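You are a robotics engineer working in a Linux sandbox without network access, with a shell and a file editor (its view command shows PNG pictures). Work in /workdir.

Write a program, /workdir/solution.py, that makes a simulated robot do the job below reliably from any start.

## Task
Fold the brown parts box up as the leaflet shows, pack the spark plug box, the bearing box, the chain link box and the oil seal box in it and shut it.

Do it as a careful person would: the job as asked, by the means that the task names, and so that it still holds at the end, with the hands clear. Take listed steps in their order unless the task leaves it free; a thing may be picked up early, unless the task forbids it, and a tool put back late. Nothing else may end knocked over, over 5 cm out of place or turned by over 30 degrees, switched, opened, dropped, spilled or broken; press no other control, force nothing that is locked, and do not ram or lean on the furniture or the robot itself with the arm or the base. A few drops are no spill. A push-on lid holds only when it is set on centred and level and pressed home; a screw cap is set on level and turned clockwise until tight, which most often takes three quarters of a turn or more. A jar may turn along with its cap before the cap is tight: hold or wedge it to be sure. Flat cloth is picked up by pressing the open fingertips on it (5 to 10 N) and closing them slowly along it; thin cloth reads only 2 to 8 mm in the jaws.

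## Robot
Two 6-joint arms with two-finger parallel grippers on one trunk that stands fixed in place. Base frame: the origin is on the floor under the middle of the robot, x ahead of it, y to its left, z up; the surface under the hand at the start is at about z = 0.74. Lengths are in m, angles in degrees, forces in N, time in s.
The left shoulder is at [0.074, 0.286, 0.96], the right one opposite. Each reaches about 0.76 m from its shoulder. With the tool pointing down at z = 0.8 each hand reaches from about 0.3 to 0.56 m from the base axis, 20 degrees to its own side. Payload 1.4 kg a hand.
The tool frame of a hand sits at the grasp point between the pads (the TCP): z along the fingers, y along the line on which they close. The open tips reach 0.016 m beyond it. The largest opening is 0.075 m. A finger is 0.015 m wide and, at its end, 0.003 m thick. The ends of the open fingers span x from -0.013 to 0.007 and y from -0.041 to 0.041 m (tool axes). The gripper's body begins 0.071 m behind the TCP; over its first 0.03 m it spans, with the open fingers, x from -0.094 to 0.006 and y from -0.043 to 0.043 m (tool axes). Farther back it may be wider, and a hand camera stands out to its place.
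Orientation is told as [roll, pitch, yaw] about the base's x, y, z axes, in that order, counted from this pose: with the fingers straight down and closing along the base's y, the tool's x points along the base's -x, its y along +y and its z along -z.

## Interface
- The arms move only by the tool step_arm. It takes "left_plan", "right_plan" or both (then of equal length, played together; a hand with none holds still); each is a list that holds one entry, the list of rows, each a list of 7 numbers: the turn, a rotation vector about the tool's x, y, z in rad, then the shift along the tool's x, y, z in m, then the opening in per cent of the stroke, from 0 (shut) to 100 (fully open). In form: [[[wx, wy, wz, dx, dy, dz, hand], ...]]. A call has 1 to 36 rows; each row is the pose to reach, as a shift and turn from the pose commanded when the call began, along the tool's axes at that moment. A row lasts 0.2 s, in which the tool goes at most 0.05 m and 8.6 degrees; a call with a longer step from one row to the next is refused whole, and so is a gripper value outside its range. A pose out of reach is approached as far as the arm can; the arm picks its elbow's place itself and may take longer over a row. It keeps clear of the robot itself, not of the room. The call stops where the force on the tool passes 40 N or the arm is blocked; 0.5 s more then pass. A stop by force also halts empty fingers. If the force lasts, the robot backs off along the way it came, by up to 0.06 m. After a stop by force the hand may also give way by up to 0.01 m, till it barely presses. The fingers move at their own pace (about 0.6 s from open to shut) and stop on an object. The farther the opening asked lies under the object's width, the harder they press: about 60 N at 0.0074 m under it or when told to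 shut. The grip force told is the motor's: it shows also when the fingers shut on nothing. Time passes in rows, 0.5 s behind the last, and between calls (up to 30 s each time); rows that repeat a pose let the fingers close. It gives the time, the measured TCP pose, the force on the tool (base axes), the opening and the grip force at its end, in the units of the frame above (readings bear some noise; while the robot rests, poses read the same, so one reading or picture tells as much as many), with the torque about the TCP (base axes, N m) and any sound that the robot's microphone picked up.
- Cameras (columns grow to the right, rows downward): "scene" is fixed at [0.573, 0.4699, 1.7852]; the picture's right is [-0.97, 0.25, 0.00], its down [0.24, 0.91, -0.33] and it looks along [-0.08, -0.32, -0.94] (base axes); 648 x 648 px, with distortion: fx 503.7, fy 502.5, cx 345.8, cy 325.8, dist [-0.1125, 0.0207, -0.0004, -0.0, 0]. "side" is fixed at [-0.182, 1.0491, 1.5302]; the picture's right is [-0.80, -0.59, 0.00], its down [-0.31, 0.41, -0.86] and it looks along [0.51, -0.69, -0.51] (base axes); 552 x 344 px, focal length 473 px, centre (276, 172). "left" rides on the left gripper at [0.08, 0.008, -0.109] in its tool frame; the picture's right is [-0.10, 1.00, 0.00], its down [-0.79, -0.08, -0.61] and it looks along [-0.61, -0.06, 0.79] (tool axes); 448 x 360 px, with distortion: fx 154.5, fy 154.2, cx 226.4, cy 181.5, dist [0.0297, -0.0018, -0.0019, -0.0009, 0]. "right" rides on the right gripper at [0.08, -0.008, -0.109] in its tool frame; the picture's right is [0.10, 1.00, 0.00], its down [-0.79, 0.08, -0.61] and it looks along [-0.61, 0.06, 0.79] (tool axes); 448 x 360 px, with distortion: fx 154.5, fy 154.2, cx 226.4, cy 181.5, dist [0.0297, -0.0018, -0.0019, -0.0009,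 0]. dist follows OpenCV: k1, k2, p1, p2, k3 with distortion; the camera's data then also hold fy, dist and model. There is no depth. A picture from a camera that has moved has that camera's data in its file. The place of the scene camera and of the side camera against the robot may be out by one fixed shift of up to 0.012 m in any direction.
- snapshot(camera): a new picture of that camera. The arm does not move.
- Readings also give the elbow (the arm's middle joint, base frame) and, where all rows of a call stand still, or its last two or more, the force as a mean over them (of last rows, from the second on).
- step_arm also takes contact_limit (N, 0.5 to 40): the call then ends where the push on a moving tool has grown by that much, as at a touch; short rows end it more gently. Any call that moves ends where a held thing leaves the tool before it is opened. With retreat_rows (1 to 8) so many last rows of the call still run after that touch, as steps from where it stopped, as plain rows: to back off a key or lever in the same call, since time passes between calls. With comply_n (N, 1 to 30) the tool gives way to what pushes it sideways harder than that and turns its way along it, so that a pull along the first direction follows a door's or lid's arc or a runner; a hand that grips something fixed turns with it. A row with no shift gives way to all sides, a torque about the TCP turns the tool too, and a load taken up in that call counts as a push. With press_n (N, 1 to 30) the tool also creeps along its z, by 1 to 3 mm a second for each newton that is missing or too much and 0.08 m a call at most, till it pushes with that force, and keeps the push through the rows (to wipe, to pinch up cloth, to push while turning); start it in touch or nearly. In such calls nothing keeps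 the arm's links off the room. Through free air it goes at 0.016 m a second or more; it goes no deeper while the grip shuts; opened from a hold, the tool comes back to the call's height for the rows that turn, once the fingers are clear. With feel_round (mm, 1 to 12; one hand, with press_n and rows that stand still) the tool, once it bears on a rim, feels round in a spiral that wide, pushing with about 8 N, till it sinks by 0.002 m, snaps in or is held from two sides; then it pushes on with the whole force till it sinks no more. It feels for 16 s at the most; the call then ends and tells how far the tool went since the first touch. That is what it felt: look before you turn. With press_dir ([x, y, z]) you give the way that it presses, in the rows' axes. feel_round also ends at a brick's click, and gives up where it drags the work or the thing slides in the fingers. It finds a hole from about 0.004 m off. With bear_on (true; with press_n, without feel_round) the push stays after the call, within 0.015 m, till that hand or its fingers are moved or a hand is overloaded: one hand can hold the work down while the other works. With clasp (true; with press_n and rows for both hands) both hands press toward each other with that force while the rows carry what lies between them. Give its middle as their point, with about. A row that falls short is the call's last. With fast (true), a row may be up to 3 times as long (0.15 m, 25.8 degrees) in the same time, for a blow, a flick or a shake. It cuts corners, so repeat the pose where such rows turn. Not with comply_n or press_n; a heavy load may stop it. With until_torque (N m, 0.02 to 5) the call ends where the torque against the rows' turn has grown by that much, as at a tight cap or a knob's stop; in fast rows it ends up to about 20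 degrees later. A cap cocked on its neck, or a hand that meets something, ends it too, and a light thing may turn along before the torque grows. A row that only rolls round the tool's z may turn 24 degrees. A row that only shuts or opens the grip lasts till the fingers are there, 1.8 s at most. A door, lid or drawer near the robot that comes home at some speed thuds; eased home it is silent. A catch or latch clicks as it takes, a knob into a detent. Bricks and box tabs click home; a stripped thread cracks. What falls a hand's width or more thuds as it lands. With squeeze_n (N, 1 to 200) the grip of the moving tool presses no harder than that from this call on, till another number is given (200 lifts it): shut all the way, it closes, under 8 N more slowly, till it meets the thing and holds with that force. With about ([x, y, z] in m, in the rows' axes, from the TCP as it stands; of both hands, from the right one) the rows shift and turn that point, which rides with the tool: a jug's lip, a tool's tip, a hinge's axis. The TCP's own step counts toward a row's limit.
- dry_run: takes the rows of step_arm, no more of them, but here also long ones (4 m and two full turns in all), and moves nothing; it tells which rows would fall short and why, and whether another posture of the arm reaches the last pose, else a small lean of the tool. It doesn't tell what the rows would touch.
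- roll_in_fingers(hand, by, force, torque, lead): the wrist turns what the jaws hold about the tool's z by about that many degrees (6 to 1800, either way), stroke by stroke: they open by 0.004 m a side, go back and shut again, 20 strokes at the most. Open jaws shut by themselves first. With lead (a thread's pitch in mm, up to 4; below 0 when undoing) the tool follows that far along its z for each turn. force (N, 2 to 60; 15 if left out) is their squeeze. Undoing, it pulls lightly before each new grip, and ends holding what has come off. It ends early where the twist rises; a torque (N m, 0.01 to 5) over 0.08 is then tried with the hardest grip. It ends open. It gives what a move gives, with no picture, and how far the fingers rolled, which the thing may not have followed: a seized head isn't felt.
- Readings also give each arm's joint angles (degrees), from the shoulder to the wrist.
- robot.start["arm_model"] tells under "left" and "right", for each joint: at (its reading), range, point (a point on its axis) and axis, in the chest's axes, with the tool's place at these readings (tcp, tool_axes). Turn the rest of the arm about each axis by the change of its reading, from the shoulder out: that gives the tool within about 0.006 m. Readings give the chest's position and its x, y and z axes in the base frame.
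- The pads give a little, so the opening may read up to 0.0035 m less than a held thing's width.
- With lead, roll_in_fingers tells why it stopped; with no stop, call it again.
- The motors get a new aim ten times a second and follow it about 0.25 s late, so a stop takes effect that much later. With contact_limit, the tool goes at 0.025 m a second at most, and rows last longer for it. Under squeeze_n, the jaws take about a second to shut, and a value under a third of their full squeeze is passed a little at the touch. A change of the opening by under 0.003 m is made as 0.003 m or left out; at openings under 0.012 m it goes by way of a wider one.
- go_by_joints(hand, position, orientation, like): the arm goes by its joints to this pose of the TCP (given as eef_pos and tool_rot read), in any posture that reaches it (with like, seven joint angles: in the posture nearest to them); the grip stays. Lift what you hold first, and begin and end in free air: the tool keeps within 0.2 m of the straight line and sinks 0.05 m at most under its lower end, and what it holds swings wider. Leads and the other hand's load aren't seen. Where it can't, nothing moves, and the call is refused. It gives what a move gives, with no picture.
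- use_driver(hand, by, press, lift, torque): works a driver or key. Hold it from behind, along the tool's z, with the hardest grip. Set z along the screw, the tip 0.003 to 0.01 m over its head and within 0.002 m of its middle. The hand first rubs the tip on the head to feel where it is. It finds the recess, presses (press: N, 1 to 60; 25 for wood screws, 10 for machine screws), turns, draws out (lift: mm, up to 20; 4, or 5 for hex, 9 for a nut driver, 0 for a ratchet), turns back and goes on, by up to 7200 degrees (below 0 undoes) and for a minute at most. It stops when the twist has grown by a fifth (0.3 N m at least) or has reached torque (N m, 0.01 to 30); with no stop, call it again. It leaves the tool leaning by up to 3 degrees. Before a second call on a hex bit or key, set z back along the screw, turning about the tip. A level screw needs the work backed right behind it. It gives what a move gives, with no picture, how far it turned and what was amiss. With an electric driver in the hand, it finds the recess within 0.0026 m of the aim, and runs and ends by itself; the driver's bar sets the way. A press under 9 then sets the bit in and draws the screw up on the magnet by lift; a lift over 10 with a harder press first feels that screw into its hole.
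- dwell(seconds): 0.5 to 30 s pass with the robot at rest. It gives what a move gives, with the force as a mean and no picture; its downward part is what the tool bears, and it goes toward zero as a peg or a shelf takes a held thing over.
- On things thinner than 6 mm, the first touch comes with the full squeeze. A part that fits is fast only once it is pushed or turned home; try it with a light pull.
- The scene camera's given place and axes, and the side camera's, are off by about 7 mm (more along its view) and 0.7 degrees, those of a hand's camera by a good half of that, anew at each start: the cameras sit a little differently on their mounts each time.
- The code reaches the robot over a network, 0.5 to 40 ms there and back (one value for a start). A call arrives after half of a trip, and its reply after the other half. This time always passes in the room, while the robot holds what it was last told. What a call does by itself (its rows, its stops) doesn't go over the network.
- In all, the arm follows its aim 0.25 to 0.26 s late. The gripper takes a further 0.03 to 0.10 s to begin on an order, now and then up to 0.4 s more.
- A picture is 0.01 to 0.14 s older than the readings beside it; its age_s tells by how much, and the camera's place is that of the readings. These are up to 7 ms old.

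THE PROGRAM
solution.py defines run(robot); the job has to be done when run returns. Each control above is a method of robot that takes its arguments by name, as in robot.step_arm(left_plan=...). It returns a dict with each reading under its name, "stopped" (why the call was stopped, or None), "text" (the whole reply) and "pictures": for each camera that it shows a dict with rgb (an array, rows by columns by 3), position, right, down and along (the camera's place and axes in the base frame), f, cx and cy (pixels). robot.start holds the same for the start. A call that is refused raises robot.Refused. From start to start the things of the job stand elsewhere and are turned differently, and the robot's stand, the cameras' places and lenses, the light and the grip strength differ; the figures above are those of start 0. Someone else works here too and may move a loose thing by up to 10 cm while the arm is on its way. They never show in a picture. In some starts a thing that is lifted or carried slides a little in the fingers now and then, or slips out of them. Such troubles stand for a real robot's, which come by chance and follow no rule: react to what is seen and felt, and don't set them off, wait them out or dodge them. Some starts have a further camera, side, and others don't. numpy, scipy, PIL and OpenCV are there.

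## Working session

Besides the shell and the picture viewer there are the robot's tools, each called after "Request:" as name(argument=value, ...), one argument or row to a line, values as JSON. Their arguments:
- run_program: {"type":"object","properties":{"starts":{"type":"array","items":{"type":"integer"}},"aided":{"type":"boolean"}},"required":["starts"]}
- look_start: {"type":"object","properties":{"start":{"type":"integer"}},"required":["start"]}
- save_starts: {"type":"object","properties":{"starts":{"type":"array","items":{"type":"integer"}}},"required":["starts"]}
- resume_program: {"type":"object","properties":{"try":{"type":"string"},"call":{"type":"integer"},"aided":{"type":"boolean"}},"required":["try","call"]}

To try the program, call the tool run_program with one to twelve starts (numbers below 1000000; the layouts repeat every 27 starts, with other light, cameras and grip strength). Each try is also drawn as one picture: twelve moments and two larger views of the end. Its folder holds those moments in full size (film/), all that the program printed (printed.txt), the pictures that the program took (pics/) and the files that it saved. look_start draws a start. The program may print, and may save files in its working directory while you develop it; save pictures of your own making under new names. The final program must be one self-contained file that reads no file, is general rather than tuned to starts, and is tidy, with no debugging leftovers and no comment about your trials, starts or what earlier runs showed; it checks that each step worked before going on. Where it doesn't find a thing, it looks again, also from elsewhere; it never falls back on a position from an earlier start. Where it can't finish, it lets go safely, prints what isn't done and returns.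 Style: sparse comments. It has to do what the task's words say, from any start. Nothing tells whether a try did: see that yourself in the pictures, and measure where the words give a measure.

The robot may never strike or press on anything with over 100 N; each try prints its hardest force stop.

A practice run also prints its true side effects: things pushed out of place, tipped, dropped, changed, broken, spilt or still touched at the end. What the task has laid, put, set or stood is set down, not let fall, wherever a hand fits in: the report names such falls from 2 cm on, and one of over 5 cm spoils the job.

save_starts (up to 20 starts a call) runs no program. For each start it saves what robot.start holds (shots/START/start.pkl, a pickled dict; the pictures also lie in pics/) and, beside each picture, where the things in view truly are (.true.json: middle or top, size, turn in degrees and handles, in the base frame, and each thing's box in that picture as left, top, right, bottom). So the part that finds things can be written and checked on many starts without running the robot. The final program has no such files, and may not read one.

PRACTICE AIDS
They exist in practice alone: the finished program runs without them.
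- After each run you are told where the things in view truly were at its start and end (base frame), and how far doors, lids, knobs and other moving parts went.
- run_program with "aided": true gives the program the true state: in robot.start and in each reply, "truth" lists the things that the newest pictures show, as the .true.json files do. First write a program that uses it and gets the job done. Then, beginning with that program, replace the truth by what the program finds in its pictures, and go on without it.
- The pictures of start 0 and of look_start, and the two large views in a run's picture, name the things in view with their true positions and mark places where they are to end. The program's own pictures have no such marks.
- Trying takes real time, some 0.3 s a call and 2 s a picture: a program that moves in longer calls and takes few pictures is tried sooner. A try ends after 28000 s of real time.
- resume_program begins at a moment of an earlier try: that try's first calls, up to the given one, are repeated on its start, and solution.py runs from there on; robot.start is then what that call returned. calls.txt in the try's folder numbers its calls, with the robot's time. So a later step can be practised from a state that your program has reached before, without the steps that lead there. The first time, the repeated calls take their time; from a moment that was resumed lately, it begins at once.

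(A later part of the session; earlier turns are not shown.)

View /tmp/m.png

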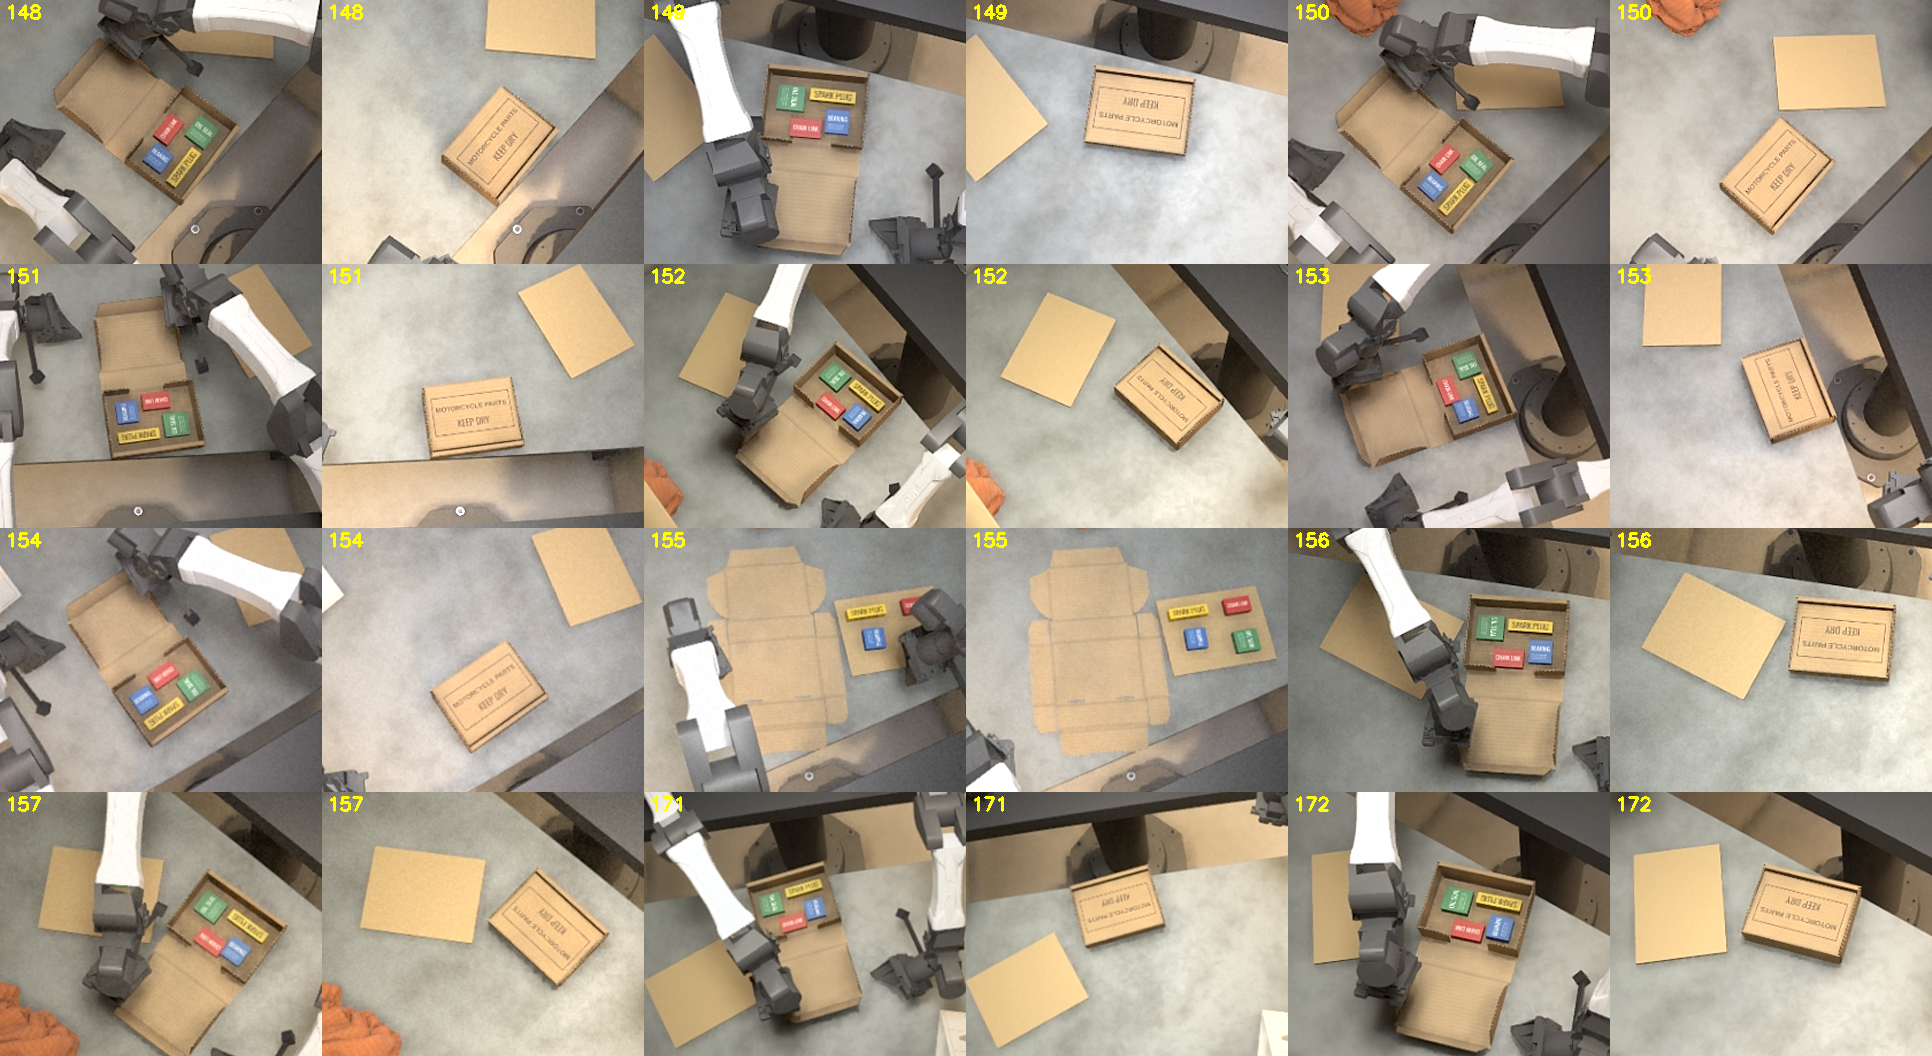

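Request:
run_program(
  starts=[155,158,159,160,161,162,163,164,165,166,167,168],
)

```text
start 155: the program ran to its end; ended at 882 s after 522 calls; force stops 0; side effects: none; picture: runs/111_start155/film.png
truly, at the start (base frame, m): brown parts box middle [0.475, 0.203, 0.741], turned -5.0 degrees; spark plug box middle [0.504, -0.107, 0.76], turned 160.0 degrees; brown parts box inside top [0.475, 0.205, 0.743], turned -5.0 degrees; bearing box middle [0.424, -0.078, 0.758], turned 160.0 degrees; chain link box middle [0.465, -0.216, 0.758], turned 160.0 degrees; oil seal box middle [0.385, -0.187, 0.757], turned 160.0 degrees; brown parts box left front ear middle [0.345, 0.116, 0.741], turned to -0.0 degrees (shut 90.0, open 0.0); brown parts box left side middle [0.353, 0.213, 0.741], turned to 0.0 degrees (shut 90.0, open 0.0); brown parts box front wall middle [0.467, 0.106, 0.741], turned to -0.0 degrees (shut 90.0, open 0.0); brown parts box wall top middle [0.464, 0.077, 0.741], turned to -0.0 degrees (shut 90.0, open 0.0); brown parts box inner wall middle [0.462, 0.049, 0.741], turned to -0.0 degrees (shut 90.0, open 0.0); order board middle [0.442, -0.146, 0.744], turned 160.0 degrees; brown parts box left back ear middle [0.361, 0.31, 0.741], turned to 0.0 degrees (shut 90.0, open 0.0); brown parts box back wall middle [0.483, 0.3, 0.741], turned to -0.0 degrees (shut 90.0, open 0.0); brown parts box right front ear middle [0.588, 0.096, 0.741], turned to -0.0 degrees (shut 90.0, open 0.0); brown parts box right side middle [0.597, 0.193, 0.741], turned to 0.0 degrees (shut 90.0, open 0.0)
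truly, at the end (base frame, m): brown parts box middle [0.341, 0.116, 0.741], turned -86.0 degrees; spark plug box middle [0.308, 0.147, 0.754], turned -176.0 degrees; brown parts box inside top [0.343, 0.116, 0.743], turned -86.0 degrees; bearing box middle [0.354, 0.169, 0.752], turned -86.0 degrees; chain link box middle [0.381, 0.11, 0.752], turned -177.0 degrees; oil seal box middle [0.326, 0.064, 0.751], turned -178.0 degrees; brown parts box left side middle [0.334, 0.212, 0.767], turned to 90.3 degrees (shut 90.0, open 0.0); brown parts box left lid wing middle [0.339, 0.206, 0.77], turned to 94.3 degrees (shut 90.0, open 0.0); brown parts box left front ear middle [0.268, 0.178, 0.767], turned to 89.6 degrees (shut 90.0, open 0.0); brown parts box wall top middle [0.273, 0.111, 0.792], turned to 93.2 degrees (shut 90.0, open 0.0); brown parts box left back ear middle [0.405, 0.189, 0.767], turned to 89.5 degrees (shut 90.0, open 0.0); brown parts box front wall middle [0.27, 0.11, 0.767], turned to 89.5 degrees (shut 90.0, open 0.0); brown parts box lid middle [0.348, 0.116, 0.79], turned to 94.7 degrees (shut 90.0, open 0.0); brown parts box inner wall middle [0.277, 0.111, 0.767], turned to 86.0 degrees (shut 90.0, open 0.0); brown parts box lid flap middle [0.281, 0.111, 0.766], turned to 85.1 degrees (shut 90.0, open 0.0); brown parts box back wall middle [0.414, 0.121, 0.767], turned to 87.7 degrees (shut 90.0, open 0.0)
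truly, parts that move: brown parts box left front ear turns from 90 (shut) to 0 (open) degrees: -0 at the start, -78.9 to 159 on the way, 89.6 at the end; brown parts box left side turns from 90 (shut) to 0 (open) degrees: 0 at the start, 0 to 161.6 on the way, 90.3 at the end; brown parts box front wall turns from 90 (shut) to 0 (open) degrees: -0 at the start, -0 to 90.6 on the way, 89.5 at the end; brown parts box wall top turns from 90 (shut) to 0 (open) degrees: -0 at the start, -0 to 98.1 on the way, 93.2 at the end; brown parts box inner wall turns from 90 (shut) to 0 (open) degrees: -0 at the start, -0 to 109 on the way, 86 at the end; brown parts box left back ear turns from 90 (shut) to 0 (open) degrees: 0 at the start, -78.9 to 158.7 on the way, 89.5 at the end; brown parts box back wall turns from 90 (shut) to 0 (open) degrees: -0 at the start, -1.1 to 90.5 on the way, 87.7 at the end; brown parts box right front ear turns from 90 (shut) to 0 (open) degrees: -0 at the start, -74.9 to 158.6 on the way, 89.6 at the end

start 158: the program ran to its end; ended at 815 s after 464 calls; force stops 0; side effects: none; picture: runs/111_start158/film.png
truly, at the start (base frame, m): brown parts box middle [0.458, 0.084, 0.741], turned -102.0 degrees; spark plug box middle [0.504, -0.324, 0.76], turned 45.0 degrees; brown parts box inside top [0.46, 0.084, 0.743], turned -102.0 degrees; bearing box middle [0.564, -0.264, 0.758], turned 45.0 degrees; chain link box middle [0.422, -0.242, 0.758], turned 45.0 degrees; oil seal box middle [0.482, -0.182, 0.757], turned 45.0 degrees; brown parts box inner wall middle [0.307, 0.116, 0.741], turned to -0.0 degrees (shut 90.0, open 0.0); brown parts box right front ear middle [0.338, -0.015, 0.741], turned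 to -0.0 degrees (shut 90.0, open 0.0); brown parts box wall top middle [0.335, 0.11, 0.741], turned to -0.0 degrees (shut 90.0, open 0.0); brown parts box front wall middle [0.363, 0.104, 0.741], turned to -0.0 degrees (shut 90.0, open 0.0); brown parts box right side middle [0.434, -0.035, 0.741], turned to 0.0 degrees (shut 90.0, open 0.0); order board middle [0.495, -0.251, 0.744], turned 45.0 degrees; brown parts box left front ear middle [0.388, 0.224, 0.741], turned to -0.0 degrees (shut 90.0, open 0.0); brown parts box left side middle [0.483, 0.204, 0.741], turned to 0.0 degrees (shut 90.0, open 0.0); brown parts box right back ear middle [0.528, -0.055, 0.741], turned to 0.0 degrees (shut 90.0, open 0.0); brown parts box back wall middle [0.554, 0.064, 0.741], turned to -0.0 degrees (shut 90.0, open 0.0)
truly, at the end (base frame, m): brown parts box middle [0.345, 0.008, 0.741], turned -72.0 degrees; spark plug box middle [0.306, 0.023, 0.754], turned -161.0 degrees; brown parts box inside top [0.346, 0.008, 0.743], turned -72.0 degrees; bearing box middle [0.351, 0.059, 0.752], turned -161.0 degrees; chain link box middle [0.387, 0.008, 0.752], turned -161.0 degrees; oil seal box middle [0.344, -0.047, 0.751], turned -161.0 degrees; brown parts box left side middle [0.316, 0.1, 0.767], turned to 89.7 degrees (shut 90.0, open 0.0); brown parts box left lid wing middle [0.322, 0.095, 0.77], turned to 95.1 degrees (shut 90.0, open 0.0); brown parts box right front ear middle [0.3, -0.076, 0.766], turned to 89.6 degrees (shut 90.0, open 0.0); order board middle [0.496, -0.252, 0.744], turned 45.0 degrees; brown parts box right side middle [0.374, -0.084, 0.767], turned to 91.5 degrees (shut 90.0, open 0.0); brown parts box left front ear middle [0.259, 0.051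, 0.767], turned to 89.6 degrees (shut 90.0, open 0.0); brown parts box right lid wing middle [0.376, -0.076, 0.77], turned to 96.2 degrees (shut 90.0, open 0.0); brown parts box left back ear middle [0.389, 0.093, 0.767], turned to 89.5 degrees (shut 90.0, open 0.0); brown parts box wall top middle [0.279, -0.013, 0.792], turned to 93.3 degrees (shut 90.0, open 0.0); brown parts box front wall middle [0.276, -0.014, 0.767], turned to 89.5 degrees (shut 90.0, open 0.0)
truly, parts that move: brown parts box inner wall turns from 90 (shut) to 0 (open) degrees: -0 at the start, -0 to 109.7 on the way, 85.9 at the end; brown parts box right front ear turns from 90 (shut) to 0 (open) degrees: -0 at the start, -77.4 to 156.8 on the way, 89.6 at the end; brown parts box wall top turns from 90 (shut) to 0 (open) degrees: -0 at the start, -0 to 97.9 on the way, 93.3 at the end; brown parts box front wall turns from 90 (shut) to 0 (open) degrees: -0 at the start, -0 to 90.6 on the way, 89.5 at the end; brown parts box right side turns from 90 (shut) to 0 (open) degrees: 0 at the start, 0 to 160.7 on the way, 91.5 at the end; brown parts box left front ear turns from 90 (shut) to 0 (open) degrees: -0 at the start, -78.9 to 158 on the way, 89.6 at the end; brown parts box left side turns from 90 (shut) to 0 (open) degrees: 0 at the start, 0 to 161.5 on the way, 89.7 at the end; brown parts box right back ear turns from 90 (shut) to 0 (open) degrees: 0 at the start, -77.3 to 157.5 on the way, 89.5 at the end

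start 159: the program ran to its end; ended at 832 s after 474 calls; force stops 0; side effects: none; picture: runs/111_start159/film.png
truly, at the start (base frame, m): brown parts box middle [0.42, 0.266, 0.741], turned -108.0 degrees; spark plug box middle [0.521, -0.109, 0.76], turned 148.0 degrees; brown parts box inside top [0.422, 0.265, 0.743], turned -108.0 degrees; bearing box middle [0.449, -0.064, 0.758], turned 148.0 degrees; chain link box middle [0.46, -0.208, 0.758], turned 148.0 degrees; oil seal box middle [0.388, -0.163, 0.757], turned 148.0 degrees; brown parts box right front ear middle [0.289, 0.18, 0.741], turned to -0.0 degrees (shut 90.0, open 0.0); order board middle [0.452, -0.135, 0.744], turned 148.0 degrees; brown parts box right side middle [0.382, 0.15, 0.741], turned to 0.0 degrees (shut 90.0, open 0.0); brown parts box front wall middle [0.328, 0.296, 0.741], turned to -0.0 degrees (shut 90.0, open 0.0); brown parts box wall top middle [0.3, 0.305, 0.741], turned to -0.0 degrees (shut 90.0, open 0.0); brown parts box inner wall middle [0.273, 0.314, 0.741], turned to -0.0 degrees (shut 90.0, open 0.0); brown parts box right back ear middle [0.474, 0.12, 0.741], turned to 0.0 degrees (shut 90.0, open 0.0); brown parts box back wall middle [0.513, 0.235, 0.741], turned to -0.0 degrees (shut 90.0, open 0.0); brown parts box left front ear middle [0.366, 0.412, 0.741], turned to -0.0 degrees (shut 90.0, open 0.0); brown parts box right lid wing middle [0.568, 0.1, 0.741], turned to 0.0 degrees (shut 90.0, open 0.0)
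truly, at the end (base frame, m): brown parts box middle [0.368, 0.127, 0.741], turned -97.0 degrees; spark plug box middle [0.342, 0.159, 0.754], turned 173.0 degrees; brown parts box inside top [0.37, 0.126, 0.743], turned -97.0 degrees; bearing box middle [0.394, 0.171, 0.752], turned 173.0 degrees; oil seal box middle [0.342, 0.079, 0.751], turned 172.0 degrees; brown parts box left front ear middle [0.308, 0.201, 0.767], turned to 89.6 degrees (shut 90.0, open 0.0); brown parts box left side middle [0.379, 0.222, 0.767], turned to 90.4 degrees (shut 90.0, open 0.0); brown parts box left lid wing middle [0.384, 0.216, 0.77], turned to 94.1 degrees (shut 90.0, open 0.0); brown parts box wall top middle [0.3, 0.135, 0.793], turned to 87.7 degrees (shut 90.0, open 0.0); brown parts box front wall middle [0.297, 0.135, 0.767], turned to 89.4 degrees (shut 90.0, open 0.0); brown parts box inner wall middle [0.304, 0.134, 0.768], turned to 91.5 degrees (shut 90.0, open 0.0); brown parts box lid flap middle [0.308, 0.134, 0.766], turned to 85.0 degrees (shut 90.0, open 0.0); brown parts box lid middle [0.375, 0.126, 0.79], turned to 94.7 degrees (shut 90.0, open 0.0); brown parts box left back ear middle [0.444, 0.186, 0.767], turned to 89.5 degrees (shut 90.0, open 0.0); brown parts box right front ear middle [0.292, 0.069, 0.766], turned to 89.6 degrees (shut 90.0, open 0.0); brown parts box back wall middle [0.44, 0.118, 0.767], turned to 87.7 degrees (shut 90.0, open 0.0)
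truly, parts that move: brown parts box right front ear turns from 90 (shut) to 0 (open) degrees: -0 at the start, -76.5 to 157.9 on the way, 89.6 at the end; brown parts box right side turns from 90 (shut) to 0 (open) degrees: 0 at the start, 0 to 160.5 on the way, 91.5 at the end; brown parts box front wall turns from 90 (shut) to 0 (open) degrees: -0 at the start, -0 to 90.6 on the way, 89.4 at the end; brown parts box wall top turns from 90 (shut) to 0 (open) degrees: -0 at the start, -0 to 97.8 on the way, 87.7 at the end; brown parts box inner wall turns from 90 (shut) to 0 (open) degrees: -0 at the start, -0 to 109.6 on the way, 91.5 at the end; brown parts box right back ear turns from 90 (shut) to 0 (open) degrees: 0 at the start, -76.5 to 160.9 on the way, 89.5 at the end; brown parts box back wall turns from 90 (shut) to 0 (open) degrees: -0 at the start, -1 to 90.5 on the way, 87.7 at the end; brown parts box left front ear turns from 90 (shut) to 0 (open) degrees: -0 at the start, -78.7 to 155.7 on the way, 89.6 at the end

start 160: the program ran to its end; ended at 777 s after 466 calls; force stops 0; side effects: none; picture: runs/111_start160/film.png
truly, at the start (base frame, m): brown parts box middle [0.439, 0.12, 0.741], turned -65.0 degrees; spark plug box middle [0.32, -0.149, 0.76], turned -72.0 degrees; brown parts box inside top [0.44, 0.121, 0.743], turned -65.0 degrees; bearing box middle [0.347, -0.23, 0.758], turned -72.0 degrees; chain link box middle [0.43, -0.113, 0.758], turned -72.0 degrees; oil seal box middle [0.457, -0.193, 0.757], turned -72.0 degrees; brown parts box wall top middle [0.324, 0.066, 0.741], turned to -0.0 degrees (shut 90.0, open 0.0); brown parts box front wall middle [0.351, 0.079, 0.741], turned to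 -0.0 degrees (shut 90.0, open 0.0); brown parts box inner wall middle [0.299, 0.054, 0.741], turned to -0.0 degrees (shut 90.0, open 0.0); brown parts box left front ear middle [0.299, 0.189, 0.741], turned to -0.0 degrees (shut 90.0, open 0.0); brown parts box left side middle [0.387, 0.231, 0.741], turned to 0.0 degrees (shut 90.0, open 0.0); order board middle [0.389, -0.174, 0.744], turned -72.0 degrees; brown parts box right front ear middle [0.402, -0.032, 0.741], turned to -0.0 degrees (shut 90.0, open 0.0); brown parts box right side middle [0.49, 0.009, 0.741], turned to 0.0 degrees (shut 90.0, open 0.0); brown parts box back wall middle [0.527, 0.161, 0.741], turned to -0.0 degrees (shut 90.0, open 0.0); brown parts box left back ear middle [0.475, 0.271, 0.741], turned to 0.0 degrees (shut 90.0, open 0.0)
truly, at the end (base frame, m): brown parts box middle [0.316, 0.042, 0.741], turned -72.0 degrees; spark plug box middle [0.277, 0.065, 0.754], turned 17.0 degrees; brown parts box inside top [0.317, 0.042, 0.743], turned -72.0 degrees; bearing box middle [0.323, 0.094, 0.752], turned -74.0 degrees; chain link box middle [0.357, 0.04, 0.752], turned 15.0 degrees; oil seal box middle [0.314, -0.011, 0.751], turned 16.0 degrees; brown parts box left side middle [0.286, 0.133, 0.767], turned to 91.0 degrees (shut 90.0, open 0.0); brown parts box left lid wing middle [0.292, 0.129, 0.77], turned to 94.3 degrees (shut 90.0, open 0.0); order board middle [0.389, -0.174, 0.744], turned -72.0 degrees; brown parts box left back ear middle [0.36, 0.127, 0.766], turned to 89.5 degrees (shut 90.0, open 0.0); brown parts box left front ear middle [0.23, 0.084, 0.766], turned to 89.6 degrees (shut 90.0, open 0.0); brown parts box right front ear middle [0.271, -0.043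, 0.766], turned to 89.6 degrees (shut 90.0, open 0.0); brown parts box lid middle [0.322, 0.044, 0.789], turned to 95.1 degrees (shut 90.0, open 0.0); brown parts box right side middle [0.345, -0.05, 0.767], turned to 91.5 degrees (shut 90.0, open 0.0); brown parts box wall top middle [0.25, 0.02, 0.792], turned to 94.4 degrees (shut 90.0, open 0.0); brown parts box right lid wing middle [0.348, -0.043, 0.77], turned to 94.3 degrees (shut 90.0, open 0.0)
truly, parts that move: brown parts box wall top turns from 90 (shut) to 0 (open) degrees: -0 at the start, -0 to 98.1 on the way, 94.4 at the end; brown parts box front wall turns from 90 (shut) to 0 (open) degrees: -0 at the start, -0 to 90.6 on the way, 89.5 at the end; brown parts box inner wall turns from 90 (shut) to 0 (open) degrees: -0 at the start, -0 to 110.2 on the way, 84.7 at the end; brown parts box left front ear turns from 90 (shut) to 0 (open) degrees: -0 at the start, -78.9 to 156.9 on the way, 89.6 at the end; brown parts box left side turns from 90 (shut) to 0 (open) degrees: 0 at the start, 0 to 161.5 on the way, 91 at the end; brown parts box right front ear turns from 90 (shut) to 0 (open) degrees: -0 at the start, -76.5 to 157.9 on the way, 89.6 at the end; brown parts box right side turns from 90 (shut) to 0 (open) degrees: 0 at the start, 0 to 160.5 on the way, 91.5 at the end; brown parts box back wall turns from 90 (shut) to 0 (open) degrees: -0 at the start, -1.1 to 90.5 on the way, 87.7 at the end

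start 161: the program ran to its end; ended at 921 s after 494 calls; force stops 0; side effects: none; picture: runs/111_start161/film.png
truly, at the start (base frame, m): brown parts box middle [0.444, 0.197, 0.741], turned -102.0 degrees; spark plug box middle [0.507, -0.187, 0.76], turned 25.0 degrees; brown parts box inside top [0.446, 0.197, 0.743], turned -102.0 degrees; bearing box middle [0.584, -0.151, 0.758], turned 25.0 degrees; chain link box middle [0.459, -0.081, 0.758], turned 25.0 degrees; oil seal box middle [0.536, -0.046, 0.757], turned 25.0 degrees; brown parts box right front ear middle [0.323, 0.099, 0.741], turned to -0.0 degrees (shut 90.0, open 0.0); brown parts box wall top middle [0.321, 0.224, 0.741], turned to -0.0 degrees (shut 90.0, open 0.0); brown parts box front wall middle [0.349, 0.218, 0.741], turned to -0.0 degrees (shut 90.0, open 0.0); brown parts box inner wall middle [0.293, 0.23, 0.741], turned to -0.0 degrees (shut 90.0, open 0.0); brown parts box right side middle [0.418, 0.078, 0.741], turned to 0.0 degrees (shut 90.0, open 0.0); order board middle [0.524, -0.115, 0.744], turned 25.0 degrees; brown parts box right back ear middle [0.513, 0.058, 0.741], turned to 0.0 degrees (shut 90.0, open 0.0); brown parts box left front ear middle [0.375, 0.337, 0.741], turned to -0.0 degrees (shut 90.0, open 0.0); brown parts box back wall middle [0.539, 0.177, 0.741], turned to -0.0 degrees (shut 90.0, open 0.0); brown parts box left side middle [0.47, 0.317, 0.741], turned to 0.0 degrees (shut 90.0, open 0.0)
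truly, at the end (base frame, m): brown parts box middle [0.365, 0.128, 0.741], turned -87.0 degrees; spark plug box middle [0.333, 0.157, 0.754], turned 2.0 degrees; brown parts box inside top [0.367, 0.128, 0.743], turned -87.0 degrees; bearing box middle [0.385, 0.177, 0.752], turned 93.0 degrees; chain link box middle [0.407, 0.115, 0.752], turned -176.0 degrees; oil seal box middle [0.347, 0.083, 0.751], turned 3.0 degrees; brown parts box left front ear middle [0.294, 0.192, 0.767], turned to 89.6 degrees (shut 90.0, open 0.0); brown parts box left side middle [0.361, 0.224, 0.767], turned to 90.1 degrees (shut 90.0, open 0.0); brown parts box left lid wing middle [0.366, 0.218, 0.77], turned to 94.8 degrees (shut 90.0, open 0.0); brown parts box wall top middle [0.297, 0.124, 0.792], turned to 92.7 degrees (shut 90.0, open 0.0); brown parts box front wall middle [0.294, 0.124, 0.767], turned to 89.5 degrees (shut 90.0, open 0.0); brown parts box inner wall middle [0.301, 0.125, 0.767], turned to 86.5 degrees (shut 90.0, open 0.0); brown parts box lid flap middle [0.305, 0.125, 0.765], turned to 84.6 degrees (shut 90.0, open 0.0); brown parts box lid middle [0.372, 0.128, 0.789], turned to 95.1 degrees (shut 90.0, open 0.0); brown parts box left back ear middle [0.43, 0.199, 0.767], turned to 89.5 degrees (shut 90.0, open 0.0); brown parts box back wall middle [0.438, 0.131, 0.767], turned to 87.7 degrees (shut 90.0, open 0.0)
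truly, parts that move: brown parts box right front ear turns from 90 (shut) to 0 (open) degrees: -0 at the start, -75.9 to 157.9 on the way, 89.6 at the end; brown parts box wall top turns from 90 (shut) to 0 (open) degrees: -0 at the start, -0 to 97.7 on the way, 92.7 at the end; brown parts box front wall turns from 90 (shut) to 0 (open) degrees: -0 at the start, -0 to 90.6 on the way, 89.5 at the end; brown parts box inner wall turns from 90 (shut) to 0 (open) degrees: -0 at the start, -0 to 109.3 on the way, 86.5 at the end; brown parts box right side turns from 90 (shut) to 0 (open) degrees: 0 at the start, 0 to 160.3 on the way, 91.1 at the end; brown parts box right back ear turns from 90 (shut) to 0 (open) degrees: 0 at the start, -75.9 to 165.1 on the way, 89.5 at the end; brown parts box left front ear turns from 90 (shut) to 0 (open) degrees: -0 at the start, -78.1 to 155.5 on the way, 89.6 at the end; brown parts box back wall turns from 90 (shut) to 0 (open) degrees: -0 at the start, -1.1 to 90.5 on the way, 87.7 at the end

start 162: the program ran to its end; ended at 823 s after 485 calls; force stops 1, the hardest at 41 N; side effects: none; picture: runs/111_start162/film.png
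truly, at the start (base frame, m): brown parts box middle [0.434, 0.036, 0.741], turned -108.0 degrees; spark plug box middle [0.468, -0.347, 0.76], turned 53.0 degrees; brown parts box inside top [0.436, 0.035, 0.743], turned -108.0 degrees; bearing box middle [0.519, -0.279, 0.758], turned 53.0 degrees; chain link box middle [0.375, -0.277, 0.758], turned 53.0 degrees; oil seal box middle [0.426, -0.209, 0.757], turned 53.0 degrees; brown parts box inner wall middle [0.287, 0.083, 0.741], turned to -0.0 degrees (shut 90.0, open 0.0); brown parts box wall top middle [0.314, 0.074, 0.741], turned to -0.0 degrees (shut 90.0, open 0.0); brown parts box front wall middle [0.341, 0.065, 0.741], turned to -0.0 degrees (shut 90.0, open 0.0); brown parts box right front ear middle [0.304, -0.051, 0.741], turned to -0.0 degrees (shut 90.0, open 0.0); brown parts box right side middle [0.397, -0.08, 0.741], turned to 0.0 degrees (shut 90.0, open 0.0); brown parts box left front ear middle [0.378, 0.182, 0.741], turned to -0.0 degrees (shut 90.0, open 0.0); brown parts box left side middle [0.471, 0.152, 0.741], turned to 0.0 degrees (shut 90.0, open 0.0); order board middle [0.449, -0.276, 0.744], turned 53.0 degrees; brown parts box back wall middle [0.527, 0.006, 0.741], turned to -0.0 degrees (shut 90.0, open 0.0); brown parts box right back ear middle [0.489, -0.11, 0.741], turned to 0.0 degrees (shut 90.0, open 0.0)
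truly, at the end (base frame, m): brown parts box middle [0.378, 0.002, 0.741], turned -83.0 degrees; brown parts box inside top [0.38, 0.003, 0.743], turned -83.0 degrees; bearing box middle [0.395, 0.051, 0.752], turned -175.0 degrees; chain link box middle [0.42, -0.005, 0.752], turned -175.0 degrees; oil seal box middle [0.366, -0.05, 0.751], turned -174.0 degrees; order board middle [0.449, -0.276, 0.744], turned 53.0 degrees; brown parts box left side middle [0.367, 0.098, 0.767], turned to 89.7 degrees (shut 90.0, open 0.0); brown parts box left lid wing middle [0.372, 0.093, 0.77], turned to 94.2 degrees (shut 90.0, open 0.0); brown parts box right front ear middle [0.318, -0.072, 0.766], turned to 89.6 degrees (shut 90.0, open 0.0); brown parts box right side middle [0.389, -0.093, 0.767], turned to 91.5 degrees (shut 90.0, open 0.0); brown parts box left front ear middle [0.302, 0.061, 0.767], turned to 89.6 degrees (shut 90.0, open 0.0); brown parts box right lid wing middle [0.394, -0.087, 0.77], turned to 94.6 degrees (shut 90.0, open 0.0); brown parts box wall top middle [0.31, -0.006, 0.793], turned to 89.8 degrees (shut 90.0, open 0.0); brown parts box left back ear middle [0.438, 0.078, 0.767], turned to 89.5 degrees (shut 90.0, open 0.0); brown parts box front wall middle [0.307, -0.006, 0.767], turned to 89.4 degrees (shut 90.0, open 0.0); brown parts box inner wall middle [0.314, -0.005, 0.767], turned to 89.4 degrees (shut 90.0, open 0.0)
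truly, parts that move: brown parts box inner wall turns from 90 (shut) to 0 (open) degrees: -0 at the start, -0 to 109.3 on the way, 89.4 at the end; brown parts box wall top turns from 90 (shut) to 0 (open) degrees: -0 at the start, -0 to 98.1 on the way, 89.8 at the end; brown parts box front wall turns from 90 (shut) to 0 (open) degrees: -0 at the start, -0 to 90.6 on the way, 89.4 at the end; brown parts box right front ear turns from 90 (shut) to 0 (open) degrees: -0 at the start, -77.9 to 157.3 on the way, 89.6 at the end; brown parts box right side turns from 90 (shut) to 0 (open) degrees: 0 at the start, 0 to 160.9 on the way, 91.5 at the end; brown parts box left front ear turns from 90 (shut) to 0 (open) degrees: -0 at the start, -77.7 to 157.5 on the way, 89.6 at the end; brown parts box left side turns from 90 (shut) to 0 (open) degrees: 0 at the start, 0 to 160.8 on the way, 89.7 at the end; brown parts box back wall turns from 90 (shut) to 0 (open) degrees: -0 at the start, -1.1 to 90.5 on the way, 87.7 at the end
pack the chain link box: the arm stopped: stopped in row 4 (right hand): the force on the tool passed its limit at 41 N (the readings are from after the stop); the commanded pose is now the measured one

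start 163: the program ran to its end; ended at 826 s after 495 calls; force stops 0; side effects: none; picture: runs/111_start163/film.png
truly, at the start (base frame, m): brown parts box middle [0.382, 0.021, 0.741], turned -78.0 degrees; spark plug box middle [0.407, -0.291, 0.76], turned -31.0 degrees; brown parts box inside top [0.383, 0.021, 0.743], turned -78.0 degrees; bearing box middle [0.48, -0.334, 0.758], turned -31.0 degrees; chain link box middle [0.466, -0.191, 0.758], turned -31.0 degrees; oil seal box middle [0.539, -0.235, 0.757], turned -31.0 degrees; brown parts box wall top middle [0.258, -0.005, 0.741], turned to -0.0 degrees (shut 90.0, open 0.0); brown parts box front wall middle [0.286, 0.001, 0.741], turned to -0.0 degrees (shut 90.0, open 0.0); brown parts box inner wall middle [0.231, -0.011, 0.741], turned to -0.0 degrees (shut 90.0, open 0.0); brown parts box right front ear middle [0.312, -0.119, 0.741], turned to -0.0 degrees (shut 90.0, open 0.0); brown parts box left front ear middle [0.261, 0.12, 0.741], turned to -0.0 degrees (shut 90.0, open 0.0); brown parts box right side middle [0.407, -0.098, 0.741], turned to 0.0 degrees (shut 90.0, open 0.0); brown parts box left side middle [0.356, 0.14, 0.741], turned to 0.0 degrees (shut 90.0, open 0.0); brown parts box back wall middle [0.477, 0.041, 0.741], turned to -0.0 degrees (shut 90.0, open 0.0); order board middle [0.475, -0.264, 0.744], turned -31.0 degrees; brown parts box right back ear middle [0.502, -0.078, 0.741], turned to 0.0 degrees (shut 90.0, open 0.0)
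truly, at the end (base frame, m): brown parts box middle [0.361, -0.008, 0.741], turned -77.0 degrees; brown parts box inside top [0.363, -0.008, 0.743], turned -77.0 degrees; chain link box middle [0.405, -0.012, 0.752], turned 13.0 degrees; oil seal box middle [0.356, -0.061, 0.751], turned 14.0 degrees; order board middle [0.475, -0.264, 0.744], turned -31.0 degrees; brown parts box right side middle [0.383, -0.102, 0.767], turned to 91.5 degrees (shut 90.0, open 0.0); brown parts box right lid wing middle [0.387, -0.096, 0.77], turned to 94.2 degrees (shut 90.0, open 0.0); brown parts box left side middle [0.339, 0.086, 0.767], turned to 89.9 degrees (shut 90.0, open 0.0); brown parts box left lid wing middle [0.346, 0.081, 0.77], turned to 93.2 degrees (shut 90.0, open 0.0); brown parts box wall top middle [0.295, -0.024, 0.792], turned to 91.3 degrees (shut 90.0, open 0.0); brown parts box left front ear middle [0.279, 0.041, 0.767], turned to 89.6 degrees (shut 90.0, open 0.0); brown parts box front wall middle [0.291, -0.025, 0.767], turned to 89.4 degrees (shut 90.0, open 0.0); brown parts box inner wall middle [0.298, -0.023, 0.767], turned to 87.9 degrees (shut 90.0, open 0.0); brown parts box lid flap middle [0.303, -0.022, 0.765], turned to 84.6 degrees (shut 90.0, open 0.0); brown parts box left back ear middle [0.413, 0.073, 0.767], turned to 89.5 degrees (shut 90.0, open 0.0); brown parts box lid middle [0.368, -0.007, 0.789], turned to 95.1 degrees (shut 90.0, open 0.0)
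truly, parts that move: brown parts box wall top turns from 90 (shut) to 0 (open) degrees: -0 at the start, -0 to 98 on the way, 91.3 at the end; brown parts box front wall turns from 90 (shut) to 0 (open) degrees: -0 at the start, -0 to 90.6 on the way, 89.4 at the end; brown parts box inner wall turns from 90 (shut) to 0 (open) degrees: -0 at the start, -0 to 110.3 on the way, 87.9 at the end; brown parts box right front ear turns from 90 (shut) to 0 (open) degrees: -0 at the start, -76.3 to 156.5 on the way, 89.6 at the end; brown parts box left front ear turns from 90 (shut) to 0 (open) degrees: -0 at the start, -77.9 to 158.5 on the way, 89.6 at the end; brown parts box right side turns from 90 (shut) to 0 (open) degrees: 0 at the start, 0 to 160.4 on the way, 91.5 at the end; brown parts box left side turns from 90 (shut) to 0 (open) degrees: 0 at the start, 0 to 160.9 on the way, 89.9 at the end; brown parts box back wall turns from 90 (shut) to 0 (open) degrees: -0 at the start, -1.1 to 90.5 on the way, 87.7 at the end

start 164: the program ran to its end; ended at 854 s after 532 calls; force stops 0; side effects: none; picture: runs/111_start164/film.png
truly, at the start (base frame, m): brown parts box middle [0.522, 0.152, 0.741], turned 30.0 degrees; spark plug box middle [0.427, -0.219, 0.76], turned -25.0 degrees; brown parts box inside top [0.521, 0.153, 0.743], turned 30.0 degrees; bearing box middle [0.504, -0.255, 0.758], turned -25.0 degrees; chain link box middle [0.477, -0.114, 0.758], turned -25.0 degrees; oil seal box middle [0.554, -0.15, 0.757], turned -25.0 degrees; brown parts box left back ear middle [0.367, 0.174, 0.741], turned to 0.0 degrees (shut 90.0, open 0.0); order board middle [0.493, -0.185, 0.744], turned -25.0 degrees; brown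 parts box left side middle [0.416, 0.09, 0.741], turned to 0.0 degrees (shut 90.0, open 0.0); brown parts box left lid wing middle [0.329, 0.262, 0.741], turned to 0.0 degrees (shut 90.0, open 0.0); brown parts box left front ear middle [0.465, 0.006, 0.741], turned to -0.0 degrees (shut 90.0, open 0.0); brown parts box back wall middle [0.473, 0.236, 0.741], turned to -0.0 degrees (shut 90.0, open 0.0); brown parts box lid middle [0.426, 0.315, 0.741], turned to 0.0 degrees (shut 90.0, open 0.0); brown parts box front wall middle [0.57, 0.068, 0.741], turned to -0.0 degrees (shut 90.0, open 0.0); brown parts box lid flap middle [0.382, 0.391, 0.741], turned to 0.0 degrees (shut 90.0, open 0.0); brown parts box wall top middle [0.585, 0.043, 0.741], turned to -0.0 degrees (shut 90.0, open 0.0)
truly, at the end (base frame, m): brown parts box middle [0.36, 0.068, 0.741], turned -85.0 degrees; spark plug box middle [0.327, 0.1, 0.754], turned 4.0 degrees; brown parts box inside top [0.362, 0.068, 0.743], turned -85.0 degrees; bearing box middle [0.379, 0.119, 0.752], turned 4.0 degrees; chain link box middle [0.403, 0.058, 0.752], turned 5.0 degrees; oil seal box middle [0.344, 0.017, 0.768], turned 1.0 degrees; brown parts box left lid wing middle [0.356, 0.158, 0.775], turned to 94.0 degrees (shut 90.0, open 0.0); brown parts box left side middle [0.352, 0.164, 0.767], turned to 90.4 degrees (shut 90.0, open 0.0); brown parts box left front ear middle [0.286, 0.129, 0.767], turned to 89.6 degrees (shut 90.0, open 0.0); brown parts box wall top middle [0.292, 0.062, 0.793], turned to 90.5 degrees (shut 90.0, open 0.0); brown parts box left back ear middle [0.423, 0.141, 0.767], turned to 89.5 degrees (shut 90.0, open 0.0); brown parts box lid flap middle [0.3, 0.063, 0.774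], turned to 88.3 degrees (shut 90.0, open 0.0); brown parts box front wall middle [0.289, 0.062, 0.767], turned to 89.4 degrees (shut 90.0, open 0.0); brown parts box lid middle [0.367, 0.068, 0.794], turned to 91.2 degrees (shut 90.0, open 0.0); brown parts box inner wall middle [0.296, 0.062, 0.767], turned to 88.7 degrees (shut 90.0, open 0.0); order board middle [0.493, -0.185, 0.744], turned -25.0 degrees
truly, parts that move: brown parts box left back ear turns from 90 (shut) to 0 (open) degrees: 0 at the start, -78.9 to 157.9 on the way, 89.5 at the end; brown parts box left side turns from 90 (shut) to 0 (open) degrees: 0 at the start, 0 to 161.5 on the way, 90.4 at the end; brown parts box left lid wing turns from 90 (shut) to 0 (open) degrees: 0 at the start, 0 to 172 on the way, 94 at the end; brown parts box left front ear turns from 90 (shut) to 0 (open) degrees: -0 at the start, -78.9 to 155.1 on the way, 89.6 at the end; brown parts box back wall turns from 90 (shut) to 0 (open) degrees: -0 at the start, -1.1 to 90.5 on the way, 87.4 at the end; brown parts box lid turns from 90 (shut) to 0 (open) degrees: 0 at the start, -5.7 to 92 on the way, 91.2 at the end; brown parts box front wall turns from 90 (shut) to 0 (open) degrees: -0 at the start, -0 to 90.6 on the way, 89.4 at the end; brown parts box lid flap turns from 90 (shut) to 0 (open) degrees: 0 at the start, 0 to 122.1 on the way, 88.3 at the end
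pack the oil seal box: the oil seal box isn't in the fingers

start 165: the program ran to its end; ended at 812 s after 474 calls; force stops 0; side effects: none; picture: runs/111_start165/film.png
truly, at the start (base frame, m): brown parts box middle [0.398, 0.111, 0.741], turned -75.0 degrees; spark plug box middle [0.404, -0.151, 0.76], turned 172.0 degrees; brown parts box inside top [0.399, 0.112, 0.743], turned -75.0 degrees; bearing box middle [0.32, -0.139, 0.758], turned 172.0 degrees; chain link box middle [0.387, -0.266, 0.758], turned 172.0 degrees; oil seal box middle [0.303, -0.254, 0.757], turned 172.0 degrees; brown parts box wall top middle [0.276, 0.078, 0.741], turned to -0.0 degrees (shut 90.0, open 0.0); brown parts box inner wall middle [0.248, 0.071, 0.741], turned to -0.0 degrees (shut 90.0, open 0.0); brown parts box front wall middle [0.304, 0.086, 0.741], turned to -0.0 degrees (shut 90.0, open 0.0); brown parts box right front ear middle [0.335, -0.032, 0.741], turned to -0.0 degrees (shut 90.0, open 0.0); order board middle [0.351, -0.202, 0.744], turned 172.0 degrees; brown parts box left front ear middle [0.272, 0.204, 0.741], turned to -0.0 degrees (shut 90.0, open 0.0); brown parts box right side middle [0.429, -0.007, 0.741], turned to 0.0 degrees (shut 90.0, open 0.0); brown parts box left side middle [0.366, 0.229, 0.741], turned to 0.0 degrees (shut 90.0, open 0.0); brown parts box back wall middle [0.492, 0.136, 0.741], turned to -0.0 degrees (shut 90.0, open 0.0); brown parts box right back ear middle [0.523, 0.018, 0.741], turned to 0.0 degrees (shut 90.0, open 0.0)
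truly, at the end (base frame, m): brown parts box middle [0.353, 0.066, 0.741], turned -78.0 degrees; spark plug box middle [0.316, 0.09, 0.754], turned -169.0 degrees; brown parts box inside top [0.354, 0.066, 0.743], turned -78.0 degrees; bearing box middle [0.365, 0.116, 0.752], turned -79.0 degrees; chain link box middle [0.394, 0.066, 0.752], turned -169.0 degrees; oil seal box middle [0.343, 0.018, 0.751], turned -169.0 degrees; order board middle [0.351, -0.202, 0.744], turned 172.0 degrees; brown parts box left side middle [0.333, 0.16, 0.767], turned to 90.5 degrees (shut 90.0, open 0.0); brown parts box left lid wing middle [0.339, 0.156, 0.77], turned to 93.8 degrees (shut 90.0, open 0.0); brown parts box left front ear middle [0.272, 0.117, 0.767], turned to 89.6 degrees (shut 90.0, open 0.0); brown parts box left back ear middle [0.406, 0.146, 0.767], turned to 89.5 degrees (shut 90.0, open 0.0); brown parts box wall top middle [0.286, 0.052, 0.792], turned to 93.1 degrees (shut 90.0, open 0.0); brown parts box lid middle [0.36, 0.067, 0.789], turned to 95.1 degrees (shut 90.0, open 0.0); brown parts box inner wall middle [0.289, 0.053, 0.767], turned to 86.1 degrees (shut 90.0, open 0.0); brown parts box front wall middle [0.282, 0.051, 0.767], turned to 89.5 degrees (shut 90.0, open 0.0); brown parts box lid flap middle [0.294, 0.054, 0.765], turned to 84.6 degrees (shut 90.0, open 0.0)
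truly, parts that move: brown parts box wall top turns from 90 (shut) to 0 (open) degrees: -0 at the start, -0 to 98 on the way, 93.1 at the end; brown parts box inner wall turns from 90 (shut) to 0 (open) degrees: -0 at the start, -0 to 110.3 on the way, 86.1 at the end; brown parts box front wall turns from 90 (shut) to 0 (open) degrees: -0 at the start, -0 to 90.6 on the way, 89.5 at the end; brown parts box right front ear turns from 90 (shut) to 0 (open) degrees: -0 at the start, -76.8 to 157.2 on the way, 89.6 at the end; brown parts box left front ear turns from 90 (shut) to 0 (open) degrees: -0 at the start, -78.9 to 157.9 on the way, 89.6 at the end; brown parts box right side turns from 90 (shut) to 0 (open) degrees: 0 at the start, 0 to 160.6 on the way, 91.5 at the end; brown parts box left side turns from 90 (shut) to 0 (open) degrees: 0 at the start, 0 to 161.5 on the way, 90.5 at the end; brown parts box back wall turns from 90 (shut) to 0 (open) degrees: -0 at the start, -1.1 to 90.5 on the way, 87.7 at the end

start 166: the program ran to its end; ended at 800 s after 457 calls; force stops 0; side effects: none; picture: runs/111_start166/film.png
truly, at the start (base frame, m): brown parts box middle [0.429, 0.095, 0.741], turned -72.0 degrees; spark plug box middle [0.447, -0.147, 0.76], turned -132.0 degrees; brown parts box inside top [0.431, 0.096, 0.743], turned -72.0 degrees; bearing box middle [0.389, -0.21, 0.758], turned -132.0 degrees; chain link box middle [0.532, -0.225, 0.758], turned -132.0 degrees; oil seal box middle [0.475, -0.288, 0.757], turned -132.0 degrees; brown parts box inner wall middle [0.282, 0.048, 0.741], turned to -0.0 degrees (shut 90.0, open 0.0); brown parts box wall top middle [0.309, 0.057, 0.741], turned to -0.0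 degrees (shut 90.0, open 0.0); brown parts box front wall middle [0.336, 0.066, 0.741], turned to -0.0 degrees (shut 90.0, open 0.0); brown parts box right front ear middle [0.373, -0.051, 0.741], turned to -0.0 degrees (shut 90.0, open 0.0); brown parts box left front ear middle [0.299, 0.182, 0.741], turned to -0.0 degrees (shut 90.0, open 0.0); order board middle [0.459, -0.219, 0.744], turned -132.0 degrees; brown parts box right side middle [0.466, -0.021, 0.741], turned to 0.0 degrees (shut 90.0, open 0.0); brown parts box left side middle [0.392, 0.212, 0.741], turned to 0.0 degrees (shut 90.0, open 0.0); brown parts box back wall middle [0.522, 0.125, 0.741], turned to -0.0 degrees (shut 90.0, open 0.0); brown parts box right back ear middle [0.558, 0.008, 0.741], turned to 0.0 degrees (shut 90.0, open 0.0)
truly, at the end (base frame, m): brown parts box middle [0.331, 0.017, 0.741], turned -76.0 degrees; spark plug box middle [0.292, 0.04, 0.754], turned 15.0 degrees; brown parts box inside top [0.332, 0.017, 0.743], turned -76.0 degrees; bearing box middle [0.336, 0.069, 0.752], turned -76.0 degrees; chain link box middle [0.375, 0.014, 0.752], turned 14.0 degrees; oil seal box middle [0.326, -0.038, 0.751], turned 15.0 degrees; brown parts box left side middle [0.307, 0.11, 0.767], turned to 90.4 degrees (shut 90.0, open 0.0); brown parts box left lid wing middle [0.313, 0.105, 0.77], turned to 94.5 degrees (shut 90.0, open 0.0); brown parts box left front ear middle [0.248, 0.065, 0.767], turned to 89.6 degrees (shut 90.0, open 0.0); order board middle [0.459, -0.219, 0.744], turned -132.0 degrees; brown parts box left back ear middle [0.38, 0.099, 0.767], turned to 89.5 degrees (shut 90.0, open 0.0); brown parts box right front ear middle [0.281, -0.065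, 0.766], turned to 89.6 degrees (shut 90.0, open 0.0); brown parts box right side middle [0.354, -0.076, 0.767], turned to 91.5 degrees (shut 90.0, open 0.0); brown parts box right lid wing middle [0.357, -0.07, 0.77], turned to 94.5 degrees (shut 90.0, open 0.0); brown parts box lid middle [0.337, 0.018, 0.789], turned to 95.1 degrees (shut 90.0, open 0.0); brown parts box wall top middle [0.264, 0.0, 0.792], turned to 90.9 degrees (shut 90.0, open 0.0)
truly, parts that move: brown parts box inner wall turns from 90 (shut) to 0 (open) degrees: -0 at the start, -0 to 109.2 on the way, 88.3 at the end; brown parts box wall top turns from 90 (shut) to 0 (open) degrees: -0 at the start, -0 to 98.1 on the way, 90.9 at the end; brown parts box front wall turns from 90 (shut) to 0 (open) degrees: -0 at the start, -0 to 90.6 on the way, 89.4 at the end; brown parts box right front ear turns from 90 (shut) to 0 (open) degrees: -0 at the start, -76 to 153.7 on the way, 89.6 at the end; brown parts box left front ear turns from 90 (shut) to 0 (open) degrees: -0 at the start, -78.9 to 157.4 on the way, 89.6 at the end; brown parts box right side turns from 90 (shut) to 0 (open) degrees: 0 at the start, 0 to 160.3 on the way, 91.5 at the end; brown parts box left side turns from 90 (shut) to 0 (open) degrees: 0 at the start, 0 to 161.7 on the way, 90.4 at the end; brown parts box back wall turns from 90 (shut) to 0 (open) degrees: -0 at the start, -1.1 to 90.5 on the way, 87.7 at the end

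start 167: the program ran to its end; ended at 902 s after 503 calls; force stops 0; side effects: none; picture: runs/111_start167/film.png
truly, at the start (base frame, m): brown parts box middle [0.436, 0.222, 0.741], turned -100.0 degrees; spark plug box middle [0.445, -0.021, 0.76], turned -131.0 degrees; brown parts box inside top [0.438, 0.221, 0.743], turned -100.0 degrees; bearing box middle [0.389, -0.086, 0.758], turned -131.0 degrees; chain link box middle [0.533, -0.097, 0.758], turned -131.0 degrees; oil seal box middle [0.477, -0.161, 0.757], turned -131.0 degrees; order board middle [0.459, -0.093, 0.744], turned -131.0 degrees; brown parts box right front ear middle [0.319, 0.118, 0.741], turned to -0.0 degrees (shut 90.0, open 0.0); brown parts box wall top middle [0.312, 0.243, 0.741], turned to -0.0 degrees (shut 90.0, open 0.0); brown parts box inner wall middle [0.284, 0.248, 0.741], turned to -0.0 degrees (shut 90.0, open 0.0); brown parts box front wall middle [0.34, 0.238, 0.741], turned to -0.0 degrees (shut 90.0, open 0.0); brown parts box right side middle [0.415, 0.101, 0.741], turned to 0.0 degrees (shut 90.0, open 0.0); brown parts box left front ear middle [0.36, 0.358, 0.741], turned to -0.0 degrees (shut 90.0, open 0.0); brown parts box right back ear middle [0.511, 0.085, 0.741], turned to 0.0 degrees (shut 90.0, open 0.0); brown parts box back wall middle [0.532, 0.205, 0.741], turned to -0.0 degrees (shut 90.0, open 0.0); brown parts box left side middle [0.457, 0.342, 0.741], turned to 0.0 degrees (shut 90.0, open 0.0)
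truly, at the end (base frame, m): brown parts box middle [0.324, 0.125, 0.741], turned -75.0 degrees; spark plug box middle [0.285, 0.152, 0.754], turned 15.0 degrees; brown parts box inside top [0.326, 0.125, 0.743], turned -75.0 degrees; bearing box middle [0.335, 0.175, 0.752], turned -74.0 degrees; chain link box middle [0.364, 0.125, 0.752], turned 15.0 degrees; oil seal box middle [0.317, 0.07, 0.751], turned 14.0 degrees; brown parts box left side middle [0.299, 0.218, 0.767], turned to 89.9 degrees (shut 90.0, open 0.0); brown parts box left lid wing middle [0.306, 0.213, 0.77], turned to 94.5 degrees (shut 90.0, open 0.0); brown parts box left front ear middle [0.241, 0.172, 0.767], turned to 89.6 degrees (shut 90.0, open 0.0); brown parts box left back ear middle [0.373, 0.208, 0.767], turned to 89.5 degrees (shut 90.0, open 0.0); brown parts box wall top middle [0.258, 0.107, 0.793], turned to 89.5 degrees (shut 90.0, open 0.0); brown parts box lid middle [0.331, 0.126, 0.789], turned to 95.1 degrees (shut 90.0, open 0.0); brown parts box inner wall middle [0.262, 0.108, 0.767], turned to 89.7 degrees (shut 90.0, open 0.0); brown parts box front wall middle [0.255, 0.106, 0.767], turned to 89.4 degrees (shut 90.0, open 0.0); brown parts box lid flap middle [0.266, 0.109, 0.765], turned to 84.6 degrees (shut 90.0, open 0.0); brown parts box back wall middle [0.395, 0.143, 0.767], turned to 87.7 degrees (shut 90.0, open 0.0)
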